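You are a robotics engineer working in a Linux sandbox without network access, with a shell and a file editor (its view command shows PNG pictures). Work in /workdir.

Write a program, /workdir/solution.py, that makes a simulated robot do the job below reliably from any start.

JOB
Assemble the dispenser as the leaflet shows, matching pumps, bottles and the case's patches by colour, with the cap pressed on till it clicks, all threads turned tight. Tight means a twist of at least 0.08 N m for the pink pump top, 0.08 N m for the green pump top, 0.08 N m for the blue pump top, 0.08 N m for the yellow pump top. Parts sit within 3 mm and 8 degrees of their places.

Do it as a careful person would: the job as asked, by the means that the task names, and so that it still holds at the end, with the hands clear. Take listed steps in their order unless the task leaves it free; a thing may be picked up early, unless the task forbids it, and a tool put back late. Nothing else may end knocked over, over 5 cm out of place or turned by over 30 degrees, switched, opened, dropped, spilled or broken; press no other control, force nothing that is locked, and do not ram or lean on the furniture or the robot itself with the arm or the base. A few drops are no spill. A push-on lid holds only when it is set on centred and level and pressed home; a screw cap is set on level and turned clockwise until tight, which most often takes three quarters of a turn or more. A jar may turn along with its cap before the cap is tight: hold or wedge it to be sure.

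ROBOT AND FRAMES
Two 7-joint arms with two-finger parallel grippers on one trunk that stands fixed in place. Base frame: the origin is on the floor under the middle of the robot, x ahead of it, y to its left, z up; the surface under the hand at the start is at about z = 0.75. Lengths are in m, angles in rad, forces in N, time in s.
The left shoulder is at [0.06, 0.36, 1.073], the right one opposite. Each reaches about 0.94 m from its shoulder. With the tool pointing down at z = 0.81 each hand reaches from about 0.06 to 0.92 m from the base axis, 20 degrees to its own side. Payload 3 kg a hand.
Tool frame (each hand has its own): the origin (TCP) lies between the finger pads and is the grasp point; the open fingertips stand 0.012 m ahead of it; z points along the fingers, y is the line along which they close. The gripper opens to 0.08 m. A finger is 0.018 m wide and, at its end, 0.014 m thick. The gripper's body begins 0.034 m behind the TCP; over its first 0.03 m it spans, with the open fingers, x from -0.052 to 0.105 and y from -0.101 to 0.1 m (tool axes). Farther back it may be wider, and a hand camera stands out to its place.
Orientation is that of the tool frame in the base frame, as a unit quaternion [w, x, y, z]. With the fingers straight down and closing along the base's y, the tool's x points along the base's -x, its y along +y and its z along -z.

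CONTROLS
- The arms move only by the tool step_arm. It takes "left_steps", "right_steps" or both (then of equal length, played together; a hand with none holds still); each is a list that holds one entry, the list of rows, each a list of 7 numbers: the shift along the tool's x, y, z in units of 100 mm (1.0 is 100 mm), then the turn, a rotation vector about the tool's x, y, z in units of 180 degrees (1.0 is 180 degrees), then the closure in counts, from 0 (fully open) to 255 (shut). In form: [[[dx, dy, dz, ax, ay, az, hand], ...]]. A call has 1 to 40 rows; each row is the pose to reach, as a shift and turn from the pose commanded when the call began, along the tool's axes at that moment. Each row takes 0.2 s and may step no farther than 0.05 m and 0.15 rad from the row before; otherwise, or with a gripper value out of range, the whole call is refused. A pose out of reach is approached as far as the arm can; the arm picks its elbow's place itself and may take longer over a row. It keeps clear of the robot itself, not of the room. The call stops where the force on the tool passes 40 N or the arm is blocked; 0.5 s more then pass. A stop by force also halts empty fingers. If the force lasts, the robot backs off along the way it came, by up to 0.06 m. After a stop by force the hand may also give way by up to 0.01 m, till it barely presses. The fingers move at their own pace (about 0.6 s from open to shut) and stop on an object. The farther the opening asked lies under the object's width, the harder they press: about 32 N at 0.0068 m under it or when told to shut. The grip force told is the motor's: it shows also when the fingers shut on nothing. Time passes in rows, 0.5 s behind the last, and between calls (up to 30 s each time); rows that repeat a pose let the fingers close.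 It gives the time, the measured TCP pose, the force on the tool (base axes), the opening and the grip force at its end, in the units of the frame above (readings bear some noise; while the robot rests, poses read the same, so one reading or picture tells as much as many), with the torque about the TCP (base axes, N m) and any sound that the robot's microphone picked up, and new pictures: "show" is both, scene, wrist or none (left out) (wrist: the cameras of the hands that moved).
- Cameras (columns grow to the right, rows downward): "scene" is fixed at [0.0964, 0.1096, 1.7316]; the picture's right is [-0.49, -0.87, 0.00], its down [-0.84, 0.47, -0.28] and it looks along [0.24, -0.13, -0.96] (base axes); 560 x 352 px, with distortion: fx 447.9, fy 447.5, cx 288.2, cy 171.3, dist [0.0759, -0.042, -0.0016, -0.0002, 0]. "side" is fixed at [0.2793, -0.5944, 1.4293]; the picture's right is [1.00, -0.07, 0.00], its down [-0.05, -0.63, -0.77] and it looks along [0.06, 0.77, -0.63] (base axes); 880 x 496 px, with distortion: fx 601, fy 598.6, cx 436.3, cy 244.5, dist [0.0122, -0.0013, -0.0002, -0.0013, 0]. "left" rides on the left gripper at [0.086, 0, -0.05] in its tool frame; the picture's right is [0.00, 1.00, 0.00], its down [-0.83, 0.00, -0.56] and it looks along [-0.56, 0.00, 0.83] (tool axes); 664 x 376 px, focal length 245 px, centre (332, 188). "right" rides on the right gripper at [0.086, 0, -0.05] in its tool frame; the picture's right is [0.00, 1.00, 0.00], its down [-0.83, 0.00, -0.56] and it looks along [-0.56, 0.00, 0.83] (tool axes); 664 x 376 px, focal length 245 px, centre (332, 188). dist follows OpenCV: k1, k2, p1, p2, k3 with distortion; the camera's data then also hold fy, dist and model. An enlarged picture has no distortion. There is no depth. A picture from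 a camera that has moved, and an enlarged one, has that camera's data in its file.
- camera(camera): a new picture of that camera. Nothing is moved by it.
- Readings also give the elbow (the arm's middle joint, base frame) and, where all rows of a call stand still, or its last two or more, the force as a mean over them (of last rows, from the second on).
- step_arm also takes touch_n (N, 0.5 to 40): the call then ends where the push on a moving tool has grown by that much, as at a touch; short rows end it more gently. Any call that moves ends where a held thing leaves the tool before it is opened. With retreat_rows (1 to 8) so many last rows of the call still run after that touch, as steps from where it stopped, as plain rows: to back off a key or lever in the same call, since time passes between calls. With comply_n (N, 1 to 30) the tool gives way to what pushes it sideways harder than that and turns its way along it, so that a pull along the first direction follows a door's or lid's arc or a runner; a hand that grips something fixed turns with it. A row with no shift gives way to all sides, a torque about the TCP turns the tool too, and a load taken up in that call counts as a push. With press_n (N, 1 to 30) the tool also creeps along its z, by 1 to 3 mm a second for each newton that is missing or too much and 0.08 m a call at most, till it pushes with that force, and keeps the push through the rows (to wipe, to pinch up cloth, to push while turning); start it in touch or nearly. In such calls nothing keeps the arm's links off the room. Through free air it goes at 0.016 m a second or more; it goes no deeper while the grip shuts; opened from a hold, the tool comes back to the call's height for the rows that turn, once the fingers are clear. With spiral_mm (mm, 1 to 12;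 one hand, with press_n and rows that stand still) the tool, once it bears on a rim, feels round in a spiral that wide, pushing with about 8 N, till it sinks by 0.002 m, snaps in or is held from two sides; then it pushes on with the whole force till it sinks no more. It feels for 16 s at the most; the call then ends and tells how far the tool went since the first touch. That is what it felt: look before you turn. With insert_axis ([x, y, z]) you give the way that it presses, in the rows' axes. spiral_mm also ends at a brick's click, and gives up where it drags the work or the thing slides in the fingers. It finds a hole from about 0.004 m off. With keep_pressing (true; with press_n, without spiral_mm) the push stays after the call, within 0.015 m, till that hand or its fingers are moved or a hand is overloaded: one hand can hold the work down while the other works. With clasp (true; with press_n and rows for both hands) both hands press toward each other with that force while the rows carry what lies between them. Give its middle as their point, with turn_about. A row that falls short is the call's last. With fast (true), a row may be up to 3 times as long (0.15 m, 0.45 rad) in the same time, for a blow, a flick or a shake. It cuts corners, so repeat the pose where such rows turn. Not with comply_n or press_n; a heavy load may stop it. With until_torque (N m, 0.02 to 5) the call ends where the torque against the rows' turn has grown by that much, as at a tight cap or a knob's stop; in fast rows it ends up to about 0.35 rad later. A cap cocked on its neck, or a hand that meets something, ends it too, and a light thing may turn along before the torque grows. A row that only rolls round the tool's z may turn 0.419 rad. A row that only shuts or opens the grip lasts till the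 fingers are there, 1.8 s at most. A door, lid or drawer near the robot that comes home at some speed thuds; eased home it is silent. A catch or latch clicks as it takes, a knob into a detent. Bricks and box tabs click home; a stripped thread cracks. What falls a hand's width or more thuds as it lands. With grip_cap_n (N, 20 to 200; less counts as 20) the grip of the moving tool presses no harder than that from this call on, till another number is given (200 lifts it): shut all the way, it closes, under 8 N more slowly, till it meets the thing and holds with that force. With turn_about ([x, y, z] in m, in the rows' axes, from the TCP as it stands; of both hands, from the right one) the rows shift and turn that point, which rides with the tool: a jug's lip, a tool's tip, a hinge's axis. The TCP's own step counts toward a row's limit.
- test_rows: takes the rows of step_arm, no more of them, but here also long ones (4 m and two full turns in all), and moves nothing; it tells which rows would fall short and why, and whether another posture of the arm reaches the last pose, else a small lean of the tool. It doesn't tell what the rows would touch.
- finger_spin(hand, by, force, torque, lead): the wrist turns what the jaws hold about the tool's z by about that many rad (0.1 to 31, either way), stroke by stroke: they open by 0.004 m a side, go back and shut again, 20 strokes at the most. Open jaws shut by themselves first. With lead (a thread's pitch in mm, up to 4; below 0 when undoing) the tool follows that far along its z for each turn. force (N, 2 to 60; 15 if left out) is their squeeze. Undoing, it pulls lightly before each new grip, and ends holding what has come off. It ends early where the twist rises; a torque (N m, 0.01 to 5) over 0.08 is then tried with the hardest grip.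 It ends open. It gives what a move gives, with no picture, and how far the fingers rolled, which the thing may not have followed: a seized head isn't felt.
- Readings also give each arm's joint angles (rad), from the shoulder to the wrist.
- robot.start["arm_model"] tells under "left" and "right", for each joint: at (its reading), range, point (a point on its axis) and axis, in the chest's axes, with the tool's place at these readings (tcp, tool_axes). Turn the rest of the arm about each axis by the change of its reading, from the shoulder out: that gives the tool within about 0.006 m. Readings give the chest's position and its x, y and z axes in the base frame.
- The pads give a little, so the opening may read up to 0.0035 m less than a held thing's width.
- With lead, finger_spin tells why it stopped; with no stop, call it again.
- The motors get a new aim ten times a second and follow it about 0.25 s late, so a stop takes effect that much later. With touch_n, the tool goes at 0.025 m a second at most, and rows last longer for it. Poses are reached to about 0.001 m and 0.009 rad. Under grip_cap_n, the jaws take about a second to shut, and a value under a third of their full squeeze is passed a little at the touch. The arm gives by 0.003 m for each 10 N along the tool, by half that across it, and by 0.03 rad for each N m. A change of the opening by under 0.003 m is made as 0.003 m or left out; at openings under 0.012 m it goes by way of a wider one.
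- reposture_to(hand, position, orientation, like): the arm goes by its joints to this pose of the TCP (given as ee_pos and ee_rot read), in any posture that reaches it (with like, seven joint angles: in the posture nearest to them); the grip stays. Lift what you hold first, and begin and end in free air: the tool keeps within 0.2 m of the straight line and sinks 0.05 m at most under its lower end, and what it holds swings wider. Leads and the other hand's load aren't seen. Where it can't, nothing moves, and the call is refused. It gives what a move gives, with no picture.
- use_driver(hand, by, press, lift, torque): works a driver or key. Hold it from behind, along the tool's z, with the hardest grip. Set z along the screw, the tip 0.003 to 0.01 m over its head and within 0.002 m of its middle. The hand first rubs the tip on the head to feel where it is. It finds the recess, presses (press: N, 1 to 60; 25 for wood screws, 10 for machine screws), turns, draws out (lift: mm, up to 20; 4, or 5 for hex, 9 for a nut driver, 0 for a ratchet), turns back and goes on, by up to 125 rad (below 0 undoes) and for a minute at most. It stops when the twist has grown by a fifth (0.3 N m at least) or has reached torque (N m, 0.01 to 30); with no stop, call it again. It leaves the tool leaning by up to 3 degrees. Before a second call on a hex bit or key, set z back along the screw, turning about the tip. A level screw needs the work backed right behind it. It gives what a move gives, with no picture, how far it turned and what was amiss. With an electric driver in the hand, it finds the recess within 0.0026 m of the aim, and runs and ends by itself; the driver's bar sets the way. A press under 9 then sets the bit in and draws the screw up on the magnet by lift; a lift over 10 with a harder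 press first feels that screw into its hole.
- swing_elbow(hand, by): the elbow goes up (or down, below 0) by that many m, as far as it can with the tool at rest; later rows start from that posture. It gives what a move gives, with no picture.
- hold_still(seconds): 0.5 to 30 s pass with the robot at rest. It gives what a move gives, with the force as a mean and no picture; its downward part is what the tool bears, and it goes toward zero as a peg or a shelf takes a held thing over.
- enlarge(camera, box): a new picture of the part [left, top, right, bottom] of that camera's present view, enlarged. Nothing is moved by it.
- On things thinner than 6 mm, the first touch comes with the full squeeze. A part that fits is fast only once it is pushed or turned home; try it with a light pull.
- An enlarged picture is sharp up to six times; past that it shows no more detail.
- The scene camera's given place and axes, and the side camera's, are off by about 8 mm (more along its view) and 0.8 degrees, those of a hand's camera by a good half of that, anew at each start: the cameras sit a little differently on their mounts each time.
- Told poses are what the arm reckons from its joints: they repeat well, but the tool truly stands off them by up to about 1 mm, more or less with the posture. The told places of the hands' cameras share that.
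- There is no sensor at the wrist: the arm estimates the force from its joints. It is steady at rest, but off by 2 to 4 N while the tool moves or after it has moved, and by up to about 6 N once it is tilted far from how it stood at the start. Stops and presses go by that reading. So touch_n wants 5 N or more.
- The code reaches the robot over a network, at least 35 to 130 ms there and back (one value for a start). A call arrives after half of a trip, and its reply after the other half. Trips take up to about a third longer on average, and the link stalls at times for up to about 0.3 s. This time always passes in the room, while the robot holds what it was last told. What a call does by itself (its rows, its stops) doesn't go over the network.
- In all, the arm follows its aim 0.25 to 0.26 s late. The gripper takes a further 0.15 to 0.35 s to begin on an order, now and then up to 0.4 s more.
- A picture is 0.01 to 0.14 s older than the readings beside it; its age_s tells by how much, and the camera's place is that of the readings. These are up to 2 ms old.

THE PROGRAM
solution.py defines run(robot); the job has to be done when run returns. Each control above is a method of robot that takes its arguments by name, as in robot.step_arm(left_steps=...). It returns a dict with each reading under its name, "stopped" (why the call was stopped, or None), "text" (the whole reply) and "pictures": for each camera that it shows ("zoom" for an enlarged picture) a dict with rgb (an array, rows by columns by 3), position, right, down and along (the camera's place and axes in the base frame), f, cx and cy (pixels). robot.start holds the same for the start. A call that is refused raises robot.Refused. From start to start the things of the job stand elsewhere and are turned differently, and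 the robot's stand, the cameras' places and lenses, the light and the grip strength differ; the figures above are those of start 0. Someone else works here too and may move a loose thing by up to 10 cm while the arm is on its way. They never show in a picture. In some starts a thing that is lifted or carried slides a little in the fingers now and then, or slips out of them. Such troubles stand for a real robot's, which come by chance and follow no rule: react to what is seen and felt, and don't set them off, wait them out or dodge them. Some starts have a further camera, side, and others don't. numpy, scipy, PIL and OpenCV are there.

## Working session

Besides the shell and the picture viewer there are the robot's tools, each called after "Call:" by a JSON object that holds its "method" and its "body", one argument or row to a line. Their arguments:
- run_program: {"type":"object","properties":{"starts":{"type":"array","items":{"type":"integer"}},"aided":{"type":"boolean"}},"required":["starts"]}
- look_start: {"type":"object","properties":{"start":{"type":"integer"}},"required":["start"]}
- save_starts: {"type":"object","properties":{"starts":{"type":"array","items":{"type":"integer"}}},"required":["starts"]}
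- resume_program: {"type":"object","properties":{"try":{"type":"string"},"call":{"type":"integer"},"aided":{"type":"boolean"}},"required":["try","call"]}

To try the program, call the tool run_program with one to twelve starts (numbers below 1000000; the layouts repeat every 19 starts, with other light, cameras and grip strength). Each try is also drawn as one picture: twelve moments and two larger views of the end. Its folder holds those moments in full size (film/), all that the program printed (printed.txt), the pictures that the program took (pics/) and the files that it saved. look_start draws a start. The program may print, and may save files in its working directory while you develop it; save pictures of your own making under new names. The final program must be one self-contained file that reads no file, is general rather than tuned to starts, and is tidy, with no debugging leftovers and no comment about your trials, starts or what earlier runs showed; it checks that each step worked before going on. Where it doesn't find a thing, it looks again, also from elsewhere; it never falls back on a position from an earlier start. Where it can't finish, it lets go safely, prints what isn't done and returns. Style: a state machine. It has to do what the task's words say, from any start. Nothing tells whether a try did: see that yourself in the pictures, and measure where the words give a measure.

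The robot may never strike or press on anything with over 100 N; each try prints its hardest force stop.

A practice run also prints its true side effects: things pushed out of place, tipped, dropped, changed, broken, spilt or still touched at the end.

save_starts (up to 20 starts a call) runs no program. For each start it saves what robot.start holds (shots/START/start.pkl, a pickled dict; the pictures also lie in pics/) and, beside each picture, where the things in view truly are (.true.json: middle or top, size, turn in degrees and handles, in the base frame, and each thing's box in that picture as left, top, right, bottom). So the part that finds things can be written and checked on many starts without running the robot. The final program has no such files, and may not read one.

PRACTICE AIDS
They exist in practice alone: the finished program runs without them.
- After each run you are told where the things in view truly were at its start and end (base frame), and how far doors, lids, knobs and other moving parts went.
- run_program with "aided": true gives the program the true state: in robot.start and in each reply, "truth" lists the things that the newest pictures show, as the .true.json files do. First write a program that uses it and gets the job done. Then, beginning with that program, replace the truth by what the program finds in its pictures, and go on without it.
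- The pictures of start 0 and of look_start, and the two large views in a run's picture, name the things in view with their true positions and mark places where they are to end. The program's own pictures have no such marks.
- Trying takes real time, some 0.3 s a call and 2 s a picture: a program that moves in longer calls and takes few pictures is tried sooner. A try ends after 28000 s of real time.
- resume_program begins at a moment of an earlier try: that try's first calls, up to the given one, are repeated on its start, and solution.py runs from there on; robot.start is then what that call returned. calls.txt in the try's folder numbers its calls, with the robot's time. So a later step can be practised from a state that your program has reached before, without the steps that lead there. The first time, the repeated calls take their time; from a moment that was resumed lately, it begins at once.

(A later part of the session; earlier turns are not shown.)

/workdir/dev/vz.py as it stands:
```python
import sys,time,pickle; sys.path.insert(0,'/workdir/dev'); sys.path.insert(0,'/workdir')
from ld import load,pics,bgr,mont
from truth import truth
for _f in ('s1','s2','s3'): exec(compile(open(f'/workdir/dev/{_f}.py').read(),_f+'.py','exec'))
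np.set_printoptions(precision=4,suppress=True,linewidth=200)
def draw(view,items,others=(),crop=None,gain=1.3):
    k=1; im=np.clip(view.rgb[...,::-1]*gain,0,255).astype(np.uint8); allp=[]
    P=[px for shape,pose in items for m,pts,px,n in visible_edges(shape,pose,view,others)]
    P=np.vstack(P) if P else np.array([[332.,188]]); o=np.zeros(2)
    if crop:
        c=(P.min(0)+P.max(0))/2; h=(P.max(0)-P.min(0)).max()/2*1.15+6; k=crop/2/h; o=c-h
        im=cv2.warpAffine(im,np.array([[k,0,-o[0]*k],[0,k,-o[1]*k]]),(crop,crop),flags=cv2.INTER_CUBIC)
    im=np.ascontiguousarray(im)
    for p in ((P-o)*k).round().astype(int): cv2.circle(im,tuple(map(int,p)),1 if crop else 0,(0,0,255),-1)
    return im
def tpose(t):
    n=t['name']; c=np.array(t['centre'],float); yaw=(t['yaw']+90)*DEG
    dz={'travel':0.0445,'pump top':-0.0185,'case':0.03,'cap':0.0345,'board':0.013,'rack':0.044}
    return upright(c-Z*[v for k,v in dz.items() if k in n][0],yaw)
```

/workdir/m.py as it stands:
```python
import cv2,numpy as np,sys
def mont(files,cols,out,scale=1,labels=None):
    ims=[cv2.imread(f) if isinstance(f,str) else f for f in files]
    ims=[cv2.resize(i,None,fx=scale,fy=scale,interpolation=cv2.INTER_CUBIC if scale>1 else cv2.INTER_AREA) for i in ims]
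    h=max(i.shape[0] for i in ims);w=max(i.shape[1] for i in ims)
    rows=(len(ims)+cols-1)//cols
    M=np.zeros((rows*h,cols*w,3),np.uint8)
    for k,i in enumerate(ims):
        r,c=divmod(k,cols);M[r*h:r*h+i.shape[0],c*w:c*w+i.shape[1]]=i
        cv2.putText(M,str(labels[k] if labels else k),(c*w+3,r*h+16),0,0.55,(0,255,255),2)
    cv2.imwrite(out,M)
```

```bash
cd /workdir; cat dev/s5.py
```

```text
# ----------------------------------------------------------------------------- the job

class Job:
    """The state machine.  Each state is a method that returns the next state, or None at the end.

    prepare -> survey -> decide, and from decide, step by step:
        approach -> grip -> carry -> insert [-> press] -> release -> check -> decide
        approach -> drag -> decide
        approach -> screw -> decide
        change_arms or unwind -> decide
        finish
    A setback in any state leads to recover -> survey.  A load that won't go in goes by
    put_back to where it came from.  When a step has failed too often, the job ends in give_up."""

    PATIENCE = 7                    # setbacks for one step
    MOST_MOVES = 16                 # moves for one step
    MOST_SETBACKS, MOST_STATES = 20, 400        # for the whole job
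    HOVER = 0.07
    CRUISE = TABLE + 0.125          # the hand and its load cross the table above this height
    TIGHT_TWIST = 0.15
    # where the camera looks, along the board (m), and the tool's yaw and pitch (degrees)
    VIEWPOINTS = [(0.03, 0, 20), (-0.05, 45, 5), (-0.15, 0, -15), (-0.29, 0, 15), (-0.11, -55, 15), (0.0, -100, 0)]
    # what is added to the aim, in turn, when a thing catches on the rim of its place
    NUDGES = np.array([(0, 0), (0, 0), (1, 0), (-1, 0), (0, 1), (0, -1), (2, 0), (-2, 0)]) * MM

    def __init__(self, robot):
        self.refused = robot.Refused
        self.arm, self.spare = Arm(robot, "left"), Arm(robot, "right")
        self.table = Table()
        self.step = "look over the table"
        self.thing = self.grasp = self.goal = None
        self.action = None              # the state that follows the approach
        self.way_back = None            # the goal that is the place where the load came from
        self.seat = None                # the load's place in the hand, as last known for sure
        self.fumbles = 0                # setbacks since the load was taken
        self.balked = set()             # steps, ways and arms for which no plan was within reach
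        self.clearing = False           # is the thing only being moved aside?
        self.blocked = None             # the thing for whose sake others were moved aside
        self.set_aside = set()
        self.screwed, self.clicked, self.unwound = Counter(), False, False
        self.setbacks, self.moves, self.surveys = Counter(), Counter(), 0

    def run(self):
        state = self.prepare
        for count in itertools.count():
            if count == self.MOST_STATES or sum(self.setbacks.values()) >= self.MOST_SETBACKS:
                state = self.give_up
            try:
                state = state()
            except (Setback, self.refused) as setback:
                print(f"Setback ({self.step}): {setback}")
                self.setbacks[self.step] += 1
                state = self.recover if self.load or not self.exhausted else self.give_up
            if state is None:
                return

    # -- what is known

    @property
    def load(self):
        return self.thing if self.thing is not None and self.thing.held else None

    @property
    def capping(self):
        return self.thing is self.table.cap and self.goal.host is self.table.case

    @property
    def exhausted(self):
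        return self.setbacks[self.step] >= self.PATIENCE or self.moves[self.step] >= self.MOST_MOVES

    def in_case(self, colour):
        return self.table.bottles[colour].host is self.table.case

    def undone(self):
        steps = []
        for colour in COLOURS:
            if colour not in self.table.tight:
                steps.append(f"the {colour} pump is not screwed tight")
            if not self.in_case(colour):
                steps.append(f"the {colour} bottle is not in the case")
        return steps + ([] if self.clicked else ["the cap is not pressed on"])

    # -- states that look and think

    def prepare(self):
        """Both hands rise, and the spare one goes out of the way."""
        self.arm.go(self.arm.pose.shifted(Z * 0.1))
        self.spare.go(self.spare.pose.shifted(Z * 0.1), self.spare.rest)
        return self.survey

    def survey(self):
        """Look over the table from several places, other ones each time, and find everything."""
        arm, table = self.arm, self.table
        wander = np.random.default_rng(self.surveys).uniform(-1, 1, 4) * min(self.surveys, 2)
        self.surveys += 1
        views = []
        if table.board.pose is None:
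            for x, y in ((0.36, 0.15), (0.55, 0.05)):
                arm.go(Pose([x + 0.04 * wander[0], y + 0.1 * wander[1], 1.18], pointing_down(0, 15 * DEG)))
                views.append(self.overview())
            table.find(table.board, views)
            if table.board.pose is None:
                raise Setback("the board is not to be seen")
        for along, yaw, pitch in self.VIEWPOINTS:
            point = table.board.pose.pos + [0.02 + 0.02 * wander[0], along + 0.03 * wander[1], 0.04]
            pose = arm.viewpoint(point, yaw + 12 * wander[2], pitch + 4 * wander[3], self.survey_height())
            if arm.strain(pose) < np.inf:
                arm.go(pose, tolerance=np.inf)
                views += [self.overview(), self.overview(0.5)]
        if not arm.lens.calibrated:
            points = calibrate(arm.lens, views)
            table.leaflet = table.leaflet or Leaflet.among(points, views)
            table.update(views)
            arm.lens.error = arm.lens.error.shifted(Z @ CAMERA.rot * table.height_error(views))
        table.update(views)
        if not arm.lens.calibrated:
            raise Setback("the pictures are too poor to measure by")
        if table.board.pose is None:
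            raise Setback("the board is not to be seen")
        return self.decide

    def decide(self):
        """Choose the next step, and how to do it."""
        table = self.table
        if not self.undone():
            return self.finish
        if self.load:
            again = self.fumbles < 2 and not self.exhausted and not self.clearing
            return (again and self.plan(self.load)) or (self.put_back if self.fumbles < 4 else self.let_go)
        if self.exhausted:
            return self.give_up
        if self.arm.wound_up and not self.unwound:
            return self.unwind
        self.unwound = False
        for bottle in table.strays():
            state = bottle not in self.set_aside and self.plan(bottle)
            if state:
                return state
        colour = next((colour for colour in COLOURS if not self.in_case(colour)), None)
        bottle, pump = table.bottles.get(colour), table.pumps.get(colour)
        if colour is None:
            state = self.plan(table.cap)
        elif pump is not None and (table.in_socket(bottle) or self.blocked is pump):
            state = self.plan(pump)
        elif colour in table.tight or not table.in_socket(bottle):
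            state = self.plan(bottle)
        else:
            state = self.plan_screwing(bottle)
        step, thing = self.step, self.thing
        state = state or (self.setbacks[step] and self.plan_clearing(thing))
        if not state:
            self.step = step
            raise Setback(f"there is no way to get at the {thing.name}")
        return state

    def unwind(self):
        self.unwound = True
        self.rise(self.arm.ready.pos[2])
        self.arm.unwind()
        return self.decide

    def change_arms(self):
        self.moves[self.step] += 1
        self.rise()
        self.arm.go(self.arm.rest)
        self.arm, self.spare = self.spare, self.arm
        self.arm.go(self.arm.ready)
        return self.decide if self.arm.lens.calibrated else self.survey

    # -- planning

    def plan(self, thing):
        """Choose arm, grasp and goal for moving the thing on.  Returns the state to begin with, or None."""
        table = self.table
        for_case = thing is table.cap or table.is_dispenser(thing)
        self.step, self.thing = f"move the {thing.name}" + " to the case" * for_case, thing
        for needed in [thing] + [table.home(thing)[0]] * (for_case or table.is_pump(thing)):
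            if needed.pose is None:
                raise Setback(f"the {needed.name} is not to be seen")
        self.clearing = False
        return self.choose(self.ways) or self.choose(self.drags)

    def plan_clearing(self, blocked):
        """Choose a neighbour of a thing that the hand can't get at, to be moved aside."""
        table = self.table

        def distance(point):
            return np.linalg.norm((point - blocked.middle)[:2])

        def ways(thing, planner, arm):
            grasps = self.upright_grasps(thing)
            if thing is not table.cap:
                yield grasps, [goal for goal in self.socket_goals(planner, arm) if distance(goal.pose.pos) > 0.14]
            spots = [spot for spot in planner.relief.free_spots(0.07, thing.middle, 80) if distance(spot) > 0.2]
            yield grasps, [Goal(upright(spot, yaw), cost=3 * np.linalg.norm(spot - thing.middle))
                           for spot in spots for yaw in QUARTERS]

        movable = [thing for thing in table.things(blocked, table.board, table.rack, table.case, *table.pumps.values())
                   if thing.host is None and thing.stands and distance(thing.middle) < 0.14]
        for thing in sorted(movable, key=lambda thing: distance(thing.middle)):
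            self.step, self.thing, self.clearing = f"move the {thing.name} aside", thing, True
            state = not self.exhausted and self.choose(ways)
            if state:
                self.set_aside.add(thing)
                self.blocked = blocked
                return state
        return None

    def choose(self, ways):
        """Take the first of these ways that an arm can go.  Returns the state to begin with, or None."""
        thing = self.thing
        planner = Planner(self.table, thing)
        for arm in [self.arm] if thing.held else sorted((self.arm, self.spare), key=lambda arm: arm.name):
            attempt = (self.step, ways.__name__, arm.name)
            for grasps, goals in ways(thing, planner, arm):
                if thing.held:
                    grasps = [self.grasp._replace(tool=thing.place.inverse())]
                choices = planner.choices(arm, grasps, goals)
                if arm is not self.arm:
                    if choices and attempt not in self.balked:
                        return self.change_arms
                    continue
                skip = max(0, self.setbacks[self.step] - 1)
                for _, self.grasp, self.goal in choices[skip:] + choices[:skip]:
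                    ends = [self.tool_at(self.goal.looks[0]), self.tool_at(0)]
                    if not thing.held:
                        ends = [self.grasp_pose(self.HOVER), self.grasp_pose(0), self.grasp_pose(0.11)] + ends
                    if arm.reaches(*ends):
                        self.moves[self.step] += 1
                        self.action = self.grip if self.grasp.width else self.drag
                        return self.carry if thing.held else self.approach
            if arm is self.arm:
                self.balked.add(attempt)
        return None

    def plan_screwing(self, bottle):
        """Choose a grasp on the pump's collar from which the hand has room to turn."""
        self.step, self.thing, self.action = f"screw the {bottle.colour} pump tight", bottle, self.screw
        planner = Planner(self.table, bottle)

        def cost(arm, yaw):
            grasps = [screwing_grasp(yaw + swing) for swing in range(-90, 11, 20)]
            return sum(planner.cost(arm, bottle.pose @ grasp.tool, grasp.opening) for grasp in grasps)

        for arm in (self.arm, self.spare):
            least, yaw = min((cost(arm, yaw), yaw) for yaw in range(0, 360, 15))
            if least < np.inf:
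                self.grasp = screwing_grasp(yaw)
                self.moves[self.step] += 1
                return self.approach if arm is self.arm else self.change_arms
        return None

    def upright_grasps(self, thing):
        if thing is self.table.cap:
            return cap_grasps()
        if self.table.is_pump(thing):
            return collar_grasps(0)
        if self.table.is_dispenser(thing):
            return collar_grasps(PUMP_TIGHT)
        if thing.colour in self.table.pumps:
            return body_grasps((0, 20, 35, -20)) + neck_grasps()
        return body_grasps([45])

    def lying_grasps(self, thing):
        """The grasps for raising it, those for shifting it and those for dragging it."""
        if thing is self.table.cap:
            return raising_grasps(55, 57.8, 80), [], []
        if self.table.is_pump(thing):
            on_head = [grasp._replace(cost=grasp.cost + 3) for grasp in shifting_grasps([27], 16.5, 38)]
            return (rolled(raising_grasps(10, 19, 36)), rolled(shifting_grasps([10], 19, 34)) + on_head,
                    dragging_grasps([7], 19.4) + dragging_grasps([27], 14.2))
        raising = raising_grasps(88, 19, 36) if self.table.is_dispenser(thing) else raising_grasps(66, 22.6, 38)
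        return raising, shifting_grasps([45, 25, 12, 66], 22.6, 38), dragging_grasps([45, 25, 12, 66], 22.6)

    def next_goals(self, thing, planner, arm):
        """Where the thing has to go next."""
        table = self.table
        host, place = table.home(thing)
        if thing is table.cap:
            return [Goal(upright(place, yaw), host, (70 * MM, 14 * MM), 4 * MM) for yaw in QUARTERS]
        if table.is_pump(thing):
            front = (table.case.pose or host.pose).yaw - host.pose.yaw
            return [Goal(upright(place, yaw + THREAD_TURN), host, (84 * MM, 30 * MM), 9 * MM,
                         0.15 * abs(wrap(yaw - front))) for yaw in QUARTERS]
        if table.is_dispenser(thing):
            return [Goal(upright(place, yaw), host, (118 * MM, 62 * MM), 8 * MM, 4.0 * bool(yaw)) for yaw in QUARTERS]
        return self.socket_goals(planner, arm)

    def ways(self, thing, planner, arm):
        """Lists of grasps and goals that bring the thing on, the most direct ones first."""
        goals = self.next_goals(thing, planner, arm)
        if thing.stands and not thing.held:
            yield self.upright_grasps(thing), goals
            return
        raising, shifting, _ = self.lying_grasps(thing)
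        yield raising, goals
        spots = planner.relief.free_spots(0.06, thing.middle, 40)[::2]
        if not self.table.is_pump(thing):
            yield raising, [Goal(upright(spot, yaw), cost=np.linalg.norm(spot - thing.middle))
                            for spot in spots for yaw in np.arange(0, 360, 30) * DEG]
        goals, slope = [], np.clip(thing.pose.tilt - 90 * DEG, -25 * DEG, 25 * DEG)
        for spot, way in itertools.product(spots, np.arange(0, 360, 45) * DEG):
            place = thing.shape.resting(spot, lying(way))
            cost = 3 * planner.least_cost(arm, raising, place)
            goals.append(Goal(place, cost=cost))
            if abs(slope) > 15 * DEG:
                goals.append(Goal(thing.shape.resting(spot, place.rot @ turn(Y * slope)), cost=cost + 5))
        yield shifting, goals

    def drags(self, thing, planner, arm):
        """Places to which a lying thing can slide freely, and where a grasp has room."""
        raising, shifting, dragging = self.lying_grasps(thing)
        if thing.held or thing.stands or not planner.least_cost(arm, dragging, thing.pose) < np.inf:
            return
        core = thing.pose.apply(block((-4, 4), (-6, 6), np.linspace(*thing.shape.middle[2] / MM + [-44, 44], 9)))
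        goals = []
        for length, way in itertools.product((0.02, 0.04, 0.07, 0.1), np.arange(0, 360, 15) * DEG):
            shift = turn(Z * way) @ X * length
            rubs = sum(planner.relief.blocked(core + shift * share) for share in np.arange(0.005, length, 0.005) / length)
            rolls = self.table.is_pump(thing) * abs(shift @ thing.pose.rot[:, 1])
            cost = planner.least_cost(arm, raising + shifting, thing.pose.shifted(shift))
            stroke = shift * 0.022 / max(rolls, 0.022)          # a round thing soon rolls from under the fingers
            goals.append(Goal(thing.pose.shifted(stroke), cost=cost + 10 * (rubs + length + 3 * rolls)))
        yield dragging, goals

    def socket_goals(self, planner, arm):
        """The free sockets.  Those over which the arm is at ease for screwing cost least."""
        board = self.table.board
        goals = []
        for socket in SOCKETS:
            mouth = board.pose.apply(socket + block((-11, 0, 11), (-11, 0, 11), [19]))
            if planner.relief.lift(mouth, 0) < 0:
                cost = (min(arm.strain(Pose(mouth[4] + Z * 0.08, pointing_down())), 5)
                        + 3 * np.linalg.norm(mouth[4] - (self.table.rack.pose or board.pose).pos))
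                goals += [socket_goal(board, upright(socket, yaw), cost) for yaw in QUARTERS]
        return goals

    # -- states that move a thing

    def approach(self):
        """Bring the open hand over the thing, and see exactly where the thing is."""
        self.arm.asked_opening = self.grasp.opening
        self.travel(self.grasp_pose(self.HOVER))
        views = []
        for height in (self.HOVER, 0.03):
            self.arm.go(self.grasp_pose(height), step=0.02)
            views.append(self.arm.look(self.thing.points))
            if not self.table.confirm(self.thing, views):
                raise Setback(f"the {self.thing.name} is not where it was")
        return self.action

    def drag(self):
        """Slide a lying thing to where there is room to take it, with the fingertips on top of it."""
        arm, thing = self.arm, self.thing
        arm.lower(self.grasp_pose(-5 * MM), 8 * MM)
        if abs(arm.pose.pos[2] - self.grasp_pose(0).pos[2]) > 4 * MM:
            raise Setback(f"the fingertips are not on the {thing.name}")
        shift = (self.goal.pose.pos - thing.pose.pos) * [1, 1, 0]
        pressed = arm.pose.shifted(-Z * 2 * MM)
        arm.follow([pressed] * 2 + arm.path(pressed, pressed.shifted(shift), 5 * MM), touch_n=18)
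        arm.go(arm.pose.shifted(Z * 0.1), step=0.02)
        views = [arm.look(), arm.look(thing.points)]
        self.table.find(thing, views)
        return self.decide

    def grip(self):
        arm, thing = self.arm, self.thing
        self.descend()
        arm.open_to(0)
        if abs(arm.opening - self.grasp.width) > 3 * MM:
            raise Setback(f"the fingers missed the {thing.name}")
        place = arm.pose.inverse() @ thing.pose
        self.seat = place.shifted(-Y * place.apply(self.grasp.tool.pos[2] * Z)[1])
        if self.table.in_socket(thing):
            self.way_back = socket_goal(self.table.board, self.table.board.pose.inverse() @ thing.pose)
        elif self.table.is_pump(thing) and thing.stands:
            self.way_back = Goal(thing.pose, None, (84 * MM, 30 * MM), 9 * MM)
        else:
            self.way_back = Goal(thing.pose)
        self.fumbles = 0
        self.balked.clear()
        thing.put(self.seat, arm)
        thing.handled = True
        if thing is self.blocked and self.goal.host is not None:
            self.blocked = None
            self.set_aside.clear()
        arm.heard.clear()
        return self.carry

    def carry(self):
        """Lift the thing, see how it sits in the fingers and take it to above its goal."""
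        pose = self.arm.pose
        self.arm.go(pose.shifted(Z * max(0.02, self.clear_height([pose]) - pose.pos[2])), step=0.015)
        self.sight_load(self.arm.look(self.thing.points))
        slide = np.linalg.norm(self.thing.place.inverse().pos - self.grasp.tool.pos)
        if slide > 7 * MM and not self.thing.stands and self.goal is not self.way_back:
            print(f"The {self.thing.name} has slid in the fingers, and is taken anew.")
            return self.put_back
        self.travel(self.tool_at(self.goal.looks[0]))
        return self.insert

    def insert(self):
        """Lower the thing into its place, looking and correcting on the way."""
        arm, goal = self.arm, self.goal
        for nudge in self.NUDGES:
            nudge = turn(Z * arm.yaw(arm.pose)) @ [*nudge, 0] * (1.1 if self.capping else 2)
            for upper, lower in zip(goal.looks, goal.looks[1:]):
                self.aim(upper)
                if not arm.lower(self.tool_at(lower), 3 * MM):
                    raise Setback(f"the {self.thing.name} was stopped on its way down")
            self.aim(goal.looks[-1], nudge)
            arm.lower(self.tool_at(-4 * MM).shifted(nudge), 6.5 * MM)
            self.check_hold()
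            if self.thing.pose.pos[2] - goal.pose.pos[2] < goal.slack:
                return self.press if self.capping else self.release
            arm.go(self.tool_at(goal.looks[0]).shifted(nudge), step=0.012)
        raise Setback(f"the {self.thing.name} does not go into its place")

    def press(self):
        """Push the cap home."""
        for force in (18, 30):
            self.arm.feel(self.arm.pose.shifted(-Z * 16 * MM), force, MM)
            self.clicked = any("snap" in sound or "click" in sound for sound in self.arm.heard)
            if self.clicked:
                return self.release
        raise Setback("the cap does not click")

    def release(self):
        self.open_up()
        self.thing.put(self.goal.pose)
        self.arm.go(self.arm.pose.shifted(Z * self.HOVER), step=0.015)
        return self.check

    def check(self):
        """See that the thing has stayed where it was put."""
        if not self.table.confirm(self.thing, [self.arm.look(self.thing.points)], 2) and not self.clicked:
            raise Setback(f"the {self.thing.name} is not where it was put")
        self.table.note_arrivals()
        return self.decide

    def screw(self):
        """Turn the pump on the bottle in the socket till it is tight."""
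        arm, bottle = self.arm, self.thing
        self.descend()
        reply = arm.call("finger_spin", hand=arm.name, by=12, force=20, torque=self.TIGHT_TWIST,
                         lead=THREAD_PITCH / MM)
        self.screwed[bottle.colour] += abs(reply["fingers rolled"])
        arm.open_to(self.grasp.opening)
        if reply["stopped"] is None:
            share = min(self.screwed[bottle.colour] / THREAD_TURN, 1)
            bottle.shape = dispenser_shape(bottle.colour, PUMP_LOOSE + share * (PUMP_TIGHT - PUMP_LOOSE))
            arm.go(arm.pose.shifted(Z * self.HOVER), step=0.015)
            return self.decide
        if "twist" not in reply["stopped"]:
            raise Setback(f"the screwing was stopped: {reply['stopped']}")
        if self.screwed[bottle.colour] < 0.7 * THREAD_TURN:
            arm.call("finger_spin", hand=arm.name, by=-0.5 - self.screwed.pop(bottle.colour), force=30,
                     lead=-THREAD_PITCH / MM)
            raise Setback("the pump jammed early, and is turned back")
        arm.go(arm.pose.shifted(Z * 0.04), step=0.015)
        self.table.tight.add(bottle.colour)
        bottle.shape = dispenser_shape(bottle.colour, PUMP_TIGHT)
        return self.decide

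    # -- states that end a step or the job

    def recover(self):
        """Get clear of the things, keeping hold of a load."""
        self.fumbles += 1
        if self.load and not self.holds():
            self.load.put(None)
        if not self.load and self.grasp:
            self.arm.open_to(self.grasp.opening)
        self.rise(self.survey_height())
        return self.survey

    def put_back(self):
        """Take the load back to where it came from."""
        self.goal = self.way_back
        return self.carry

    def let_go(self):
        """Lower the load till it touches a free part of the table, and open the fingers."""
        arm, thing = self.arm, self.thing
        spots = Relief(self.table).free_spots(0.05, thing.middle, 30)
        low = np.array([*thing.middle[:2], thing.points[:, 2].min()])
        targets = [arm.pose.shifted(spot - low) for spot in spots]
        target = next((pose for pose in targets if arm.strain(pose) < np.inf), arm.pose.shifted(Z * (TABLE - low[2])))
        self.travel(target.shifted(Z * self.HOVER))
        arm.lower(target.shifted(-Z * 4 * MM), 8 * MM)
        self.open_up()
        thing.put(thing.pose)
        return self.recover

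    def give_up(self):
        try:
            if self.load and self.holds():
                self.let_go()
            self.rise()
        except (Setback, self.refused) as setback:
            print(f"The hand could not get clear: {setback}")
        print("Not done: " + "; ".join(self.undone()) + ".")

    def finish(self):
        self.arm.go(self.arm.pose.shifted(Z * 0.1))
        print("The dispenser is assembled.")

    # -- moves and looks that the states share

    def grasp_pose(self, height):
        """The tool's pose that high above the grasp."""
        pose = self.thing.pose
        return (pose @ self.grasp.tool).shifted((pose.axis if self.thing.stands else Z) * height)

    def tool_at(self, height):
        """The tool's pose that holds the thing that high above its goal."""
        tool = self.thing.place.inverse() if self.thing.held else self.grasp.tool
        return (self.goal.pose @ tool).shifted(Z * height)

    def survey_height(self):
        return 1.16 if self.load else 1.06

    def rise(self, height=1.16):
        """Go straight up, well over everything."""
        pose = self.arm.pose
        self.arm.go(pose.shifted(Z * max(0, height - pose.pos[2])), step=0.02, tolerance=np.inf)

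    def overview(self, share=1.0):
        """A picture of that share of the camera's field, with the load blanked."""
        return self.arm.look(share=share).blocked(self.load.pieces if self.load else [])

    def clear_height(self, poses, least=TABLE):
        """The height at which the tool passes these poses clear of everything, and above that level."""
        relief = Relief(self.table)
        points = finger_points(round(max(self.arm.opening, self.arm.asked_opening), 3))
        if self.load:
            points = np.vstack([points, self.load.place.apply(surface_points(self.load.shape.points, 0.01))])
        heights = []
        for pose in poses:
            everything = np.vstack([pose.apply(points), self.arm.bulk(pose)])
            heights.append(pose.pos[2] + max(relief.lift(everything), least - everything[:, 2].min()))
        return max(heights)

    def travel(self, target):
        """Go to the target: up, across and down."""
        start = self.arm.pose
        far = np.linalg.norm((target.pos - start.pos)[:2]) > 0.02
        height = self.clear_height([start] + self.arm.path(start, target, 0.01, 0.06), self.CRUISE if far else TABLE)
        up, over = (pose.shifted(Z * max(0, height - pose.pos[2])) for pose in (start, target))
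        self.arm.go(up, over)
        if over.pos[2] > target.pos[2]:
            self.arm.go(target, step=0.02)

    def descend(self):
        """Bring the open fingers down round the thing."""
        self.arm.go(self.grasp_pose(0.02), step=0.02)
        if not self.arm.lower(self.grasp_pose(0), 2 * MM):
            raise Setback("the hand was stopped on its way down")

    def open_up(self):
        """Let go of the load, opening wide where there is room."""
        wide = self.grasp.opening
        roomy = Relief(self.table).level(self.arm.pose.apply(finger_points(wide))) > 1
        self.arm.open_to(max(wide * roomy, release_opening(self.grasp)))

    def holds(self):
        return self.arm.opening > self.grasp.width / 2

    def check_hold(self):
        if not self.holds():
            raise Setback(f"the {self.thing.name} has slipped out")

    def sight_load(self, view):
        """Measure how the thing sits in the fingers: about as it did, unless it has plainly slid."""
        self.check_hold()
        thing, tool = self.thing, self.arm.pose
        guess = tool @ self.seat
        across = unit(np.cross(tool.rot[:, 1], guess.axis))
        axes = np.c_[across, np.cross(guess.axis, across), guess.axis]
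        roll = 0 if self.table.is_pump(thing) else 1.5 if self.grasp.width < 20 * MM else 0.5

        def fitted(sunk, *spread):
            return fit(thing.shape, guess.shifted(-Z * sunk * MM), [view], spread, self.table.opaque(), tool.pos, axes)

        pose, quality = fitted(0, 0.5, 0.3, 0.3, 0.5, 0.8, roll)
        downward = 0.5 + 3.5 * np.abs(axes[2])
        slides = [(0.17 + sunk / 300, sunk, downward) for sunk in (2, 10, 18)]      # doubt, depth and spread
        slides += [(0.27, 0, (6, 0.5, 6))] * (thing is not self.table.cap)          # its inner edges would fake this
        for doubt, sunk, spread in slides:
            if quality + doubt < 1:
                slid, slid_quality = fitted(sunk, *spread, 0.7, 6, 3 * roll)
                if slid_quality > max(quality + doubt, 0.5):
                    pose, quality, self.seat = slid, slid_quality - doubt, tool.inverse() @ slid
        thing.put(tool.inverse() @ pose, self.arm)

    def aim(self, height, nudge=0):
        """Look at the load and its goal together, and bring the load right above the goal."""
        goal, thing = self.goal, self.thing
        view = self.arm.look(np.vstack([thing.points] + ([goal.mouth] if goal.host else [])))
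        if not (self.capping and height < goal.looks[0]):       # there the case's edges would pass for the cap's
            self.sight_load(view)
        if goal.host is not None and self.table.in_sight(goal.host, view, [thing]):
            if not self.table.confirm(goal.host, [view], 2, [thing]):
                raise Setback(f"the {goal.host.name} is not where it was")
        self.arm.settle(self.tool_at(height).shifted(nudge), 0.5 * MM)


def run(robot):
    Job(robot).run()
```

```bash
cd /workdir; cat dev/plan.py; cat dev/state.py; ls -la /tmp/tab*.pkl; cat t7.py
```

```text
import sys,os; exec(open('/workdir/dev/vz.py').read())
for _f in ('s4','s5'): exec(compile(open(f'/workdir/dev/{_f}.py').read(),_f+'.py','exec'))
class Fake:
    class Refused(Exception): pass
    start={}
def get_table(s):
    f=f'/tmp/tab{s}.pkl'
    if os.path.exists(f) and not os.environ.get('FRESH'): return pickle.load(open(f,'rb'))
    L=load(f'009_start{s}'); lens=Lens(); t0=time.time()
    ov=[View(p,lens,0.08) for e,p in pics(L,'over')]; V=[View(p,lens,0.08) for tag in('cal','calz') for e,p in pics(L,tag)]
    table=Table(); table.find(table.board,ov); pts=calibrate(lens,ov+V); table.leaflet=Leaflet.among(pts,ov+V); table.update(ov+V); dz=table.height_error(ov+V); lens.error=lens.error.shifted(Z@CAMERA.rot*dz); table.update(ov+V); print('dz %.1f'%(dz/MM),'then %.1f'%(table.height_error(ov+V)/MM))
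    T=truth(s); out=[]
    for th in table.all_things():
        key={'board': 'bottle board', 'rack': 'pump rack', 'case': 'dispenser case', 'cap': 'dispenser cap'}.get(th.name) or th.name.replace('bottle', 'travel bottle').replace('pump', 'pump top')
        dz = {'bottle': 0.0445, 'pump': -0.0185, 'case': 0.03, 'cap': 0.0345, 'board': 0.013, 'rack': 0.044}[th.name.split()[-1]]
        out.append(th.name+(' NONE' if th.pose is None else ' ?' if key not in T else ' %.1f'%np.linalg.norm((th.pose.apply(Z*dz)-T[key]['centre'])/MM)))
    print('start',s,'cpu %.0f'%(time.time()-t0),', '.join(out))
    pickle.dump(table,open(f,'wb')); return table
if __name__=='__main__':
  for s in map(int,sys.argv[1:]):
    job=Job(Fake()); job.table=table=get_table(s); Arm.reaches=lambda *a:True; Arm.wound_up=False
    for k in range(24):
        t0=time.time()
        try: st=job.decide()
        except Setback as e: print('   SETBACK',job.step,e); break
        if st==job.finish: break
        if st==job.change_arms: job.arm,job.spare=job.spare,job.arm; print('   change arms'); continue
        th,a=job.thing,job.arm
        if job.action==job.screw: table.tight.add(th.colour); th.shape=dispenser_shape(th.colour,PUMP_TIGHT); continue
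        pl=Planner(table,th); p,q=job.grasp_pose(0),job.tool_at(0)
        print('   %-36s'%job.step,'grasp',(job.grasp.tool.pos/MM).round(0),'open %.0f'%(job.grasp.opening/MM),'yaw %.0f lean %.0f'%(a.yaw(p)/DEG,180-p.tilt/DEG),'-> yaw %.0f lean %.0f'%(a.yaw(q)/DEG,180-q.tilt/DEG),job.goal.host.name if job.goal.host else job.goal.pose.pos,'cost %.1f %.1f %.1f'%(job.grasp.cost,pl.cost(a,p,job.grasp.opening),pl.goal_cost(a,job.grasp,job.goal)),'cpu %.1f'%(time.time()-t0))
        g=job.goal
        th.put(g.pose); table.note_arrivals()
        if th is table.cap and g.host: job.clicked=True
"""exec(open('/workdir/dev/state.py').read()); table,views,truth=state(run,until): table as after the survey ending before `until`, with current code"""
import os,sys,pickle,time
sys.path.insert(0,'/workdir'); sys.path.insert(0,'/workdir/dev')
for _f in ('s1','s2','s3','s4','s5'): exec(compile(open(f'/workdir/dev/{_f}.py').read(),_f+'.py','exec'))
import replay as _R
from m import mont
np.set_printoptions(precision=4,suppress=True,linewidth=200)
def surveys(run):
    L=_R.entries(run); pics=_R.pictures(run,L); out=[]; last=-99
    for i in sorted(pics):
        if L[i][0]=='camera' and i+1 in pics and L[i+1][0]=='enlarge' and L[i+1][1]['box']==[166,94,498,282]:
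            if i-last>4: out.append([])
            out[-1]+=[i,i+1]; last=i
    return L,pics,[s for s in out if len(s)>5]
def state(run,until,update=True):
    L,pics,S=surveys(run); lens=Lens()
    def views(calls):
        out=[]
        for i in calls:
            w=next(L[j][2]['left_grip_width'] for j in range(i,-1,-1) if 'left_grip_width' in L[j][2])
            out.append(View(dict(list(L[i][2]['pictures'].values())[0],rgb=cv2.imread(pics[i])[...,::-1].copy()),lens,w))
        return out
    f=f'/tmp/state_{run}.pkl'; P=lambda p:None if p is None else (p.pos,p.rot)
    if not os.path.exists(f):
        V0=views([i for i in sorted(pics) if i<=S[0][-1]]); t=Table(); t.find(t.board,V0[:2]); t.leaflet=Leaflet.among(calibrate(lens,V0),V0); t.update(V0)
        lens.error=lens.error.shifted(Z@CAMERA.rot*t.height_error(V0)); t.update(V0)
        pickle.dump(dict(lens=(P(lens.error),lens.cast),leaflet=(P(t.leaflet.pose),t.leaflet.margin),things={x.name:P(x.pose) for x in t.all_things()}),open(f,'wb'))
    d=pickle.load(open(f,'rb')); lens.error=Pose(*d['lens'][0]); lens.cast=d['lens'][1]; lens.calibrated=True
    calls=[s for s in S if s[-1]<=until][-1]; truth={}
    for n,k,e in L[:calls[-1]+1]:
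        if not isinstance(e,str):
            for x in e.get('truth') or []: truth[x['name']]=x
    t=Table(); t.leaflet=Leaflet(Pose(*d['leaflet'][0]),d['leaflet'][1]); first={x['name']:x for x in L[0][2].get('truth') or []}
    for x in t.all_things():
        x.put(d['things'][x.name] and Pose(*d['things'][x.name])); k=key(x.name)
        x.handled=bool(k in truth and k in first and np.linalg.norm(np.subtract(truth[k]["centre"],first[k]["centre"]))>0.01)
    for c in COLOURS:
        b,p=truth[key(c+' bottle')],truth[key(c+' pump')]
        if np.linalg.norm(np.subtract(b['centre'],p['centre']))<0.02:
            del t.pumps[c]; t.tight.add(c); t.bottles[c].shape=dispenser_shape(c,PUMP_TIGHT)
            if abs(b['centre'][2]-0.797)<0.002 and np.linalg.norm(np.subtract(b['centre'],truth['dispenser case']['centre'])[:2])<0.02: t.bottles[c].put(Pose(t.home(t.bottles[c])[1]),t.case)
    V=views(calls)
    if update: t.update(V)
    return t,V,truth
def key(n): return {'board': 'bottle board', 'rack': 'pump rack', 'case': 'dispenser case', 'cap': 'dispenser cap'}.get(n) or n.replace('bottle', 'travel bottle').replace('pump', 'pump top')
class Fake:
    class Refused(Exception): pass
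    start={}
def decide(table):
    job=Job(Fake()); job.table=table; Arm.reaches=lambda *a:True; Arm.wound_up=False; t0=time.time()
    try: st=job.decide()
    except Setback as e: print('   SETBACK',e,'%.1fs'%(time.time()-t0)); return job
    a=job.arm
    if st==job.change_arms: print('  ',job.step,'change arms'); return job
    p,q=job.grasp_pose(0),job.tool_at(0)
    print('  ',job.step,job.action.__name__,'grasp',(job.grasp.tool.pos/MM).round(0),'yaw %.0f lean %.0f'%(a.yaw(p)/DEG,180-p.tilt/DEG),'-> yaw %.0f lean %.0f'%(a.yaw(q)/DEG,180-q.tilt/DEG),job.goal.host.name if job.goal.host else (job.goal.pose.pos,round(job.goal.pose.tilt/DEG)),job.grasp.width,'%.1fs'%(time.time()-t0))
    return job
def relief_picture(table,thing):
    r=Relief(table); h=np.clip(r.heights/0.13*255,0,255).astype(np.uint8); im=cv2.applyColorMap(h,cv2.COLORMAP_JET)
    if thing.pose is not None:
        for p in thing.pieces: cv2.polylines(im,[r.bare.outline(p)],True,(255,255,255),1)
    return im[::-1,::-1][150:700,250:950].copy()
def draw(view,items,others=(),crop=380,gain=1.3): return _R.draw(globals(),view,items,others,crop,gain)
-rw-r--r-- 1 agent agent 2570292 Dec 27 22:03 /tmp/tab1.pkl
-rw-r--r-- 1 agent agent 2570292 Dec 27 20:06 /tmp/tab12.pkl
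-rw-r--r-- 1 agent agent 2570250 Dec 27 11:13 /tmp/tab14.pkl
-rw-r--r-- 1 agent agent 2570250 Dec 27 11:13 /tmp/tab17.pkl
-rw-r--r-- 1 agent agent 2570292 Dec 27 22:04 /tmp/tab18.pkl
-rw-r--r-- 1 agent agent 2570292 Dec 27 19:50 /tmp/tab2.pkl
-rw-r--r-- 1 agent agent 2570292 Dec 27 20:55 /tmp/tab4.pkl
-rw-r--r-- 1 agent agent 2570292 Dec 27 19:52 /tmp/tab5.pkl
-rw-r--r-- 1 agent agent 2570292 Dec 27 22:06 /tmp/tab6.pkl
-rw-r--r-- 1 agent agent 2570292 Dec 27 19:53 /tmp/tab7.pkl
-rw-r--r-- 1 agent agent 2570250 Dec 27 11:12 /tmp/tab8.pkl
-rw-r--r-- 1 agent agent 2570250 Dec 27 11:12 /tmp/tab9.pkl
-rw-r--r-- 1 agent agent 2557118 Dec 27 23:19 /tmp/tab_019_start20.pkl
-rw-r--r-- 1 agent agent 2530692 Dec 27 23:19 /tmp/tab_019_start24.pkl
-rw-r--r-- 1 agent agent 2570326 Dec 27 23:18 /tmp/tab_019_start31.pkl
-rw-r--r-- 1 agent agent 2570326 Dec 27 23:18 /tmp/tab_019_start40.pkl
-rw-r--r-- 1 agent agent 2557118 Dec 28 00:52 /tmp/tab_021_start114_blue.pkl
-rw-r--r-- 1 agent agent 2557118 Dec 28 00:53 /tmp/tab_021_start114_pink.pkl
-rw-r--r-- 1 agent agent 2570326 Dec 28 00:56 /tmp/tab_021_start116_pink.pkl
-rw-r--r-- 1 agent agent 2570326 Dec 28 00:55 /tmp/tab_021_start116_yellow.pkl
-rw-r--r-- 1 agent agent 2557118 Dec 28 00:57 /tmp/tab_021_start119_blue.pkl
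-rw-r--r-- 1 agent agent 2557118 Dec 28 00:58 /tmp/tab_021_start119_pink.pkl
-rw-r--r-- 1 agent agent 2557118 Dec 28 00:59 /tmp/tab_021_start128_blue.pkl
exec(open('/workdir/dev/state.py').read())
for run in ('019_start31','019_start40','019_start20','019_start24'):
    t=pickle.load(open(f'/tmp/tab_{run}.pkl','rb')); print(run); decide(t)
```

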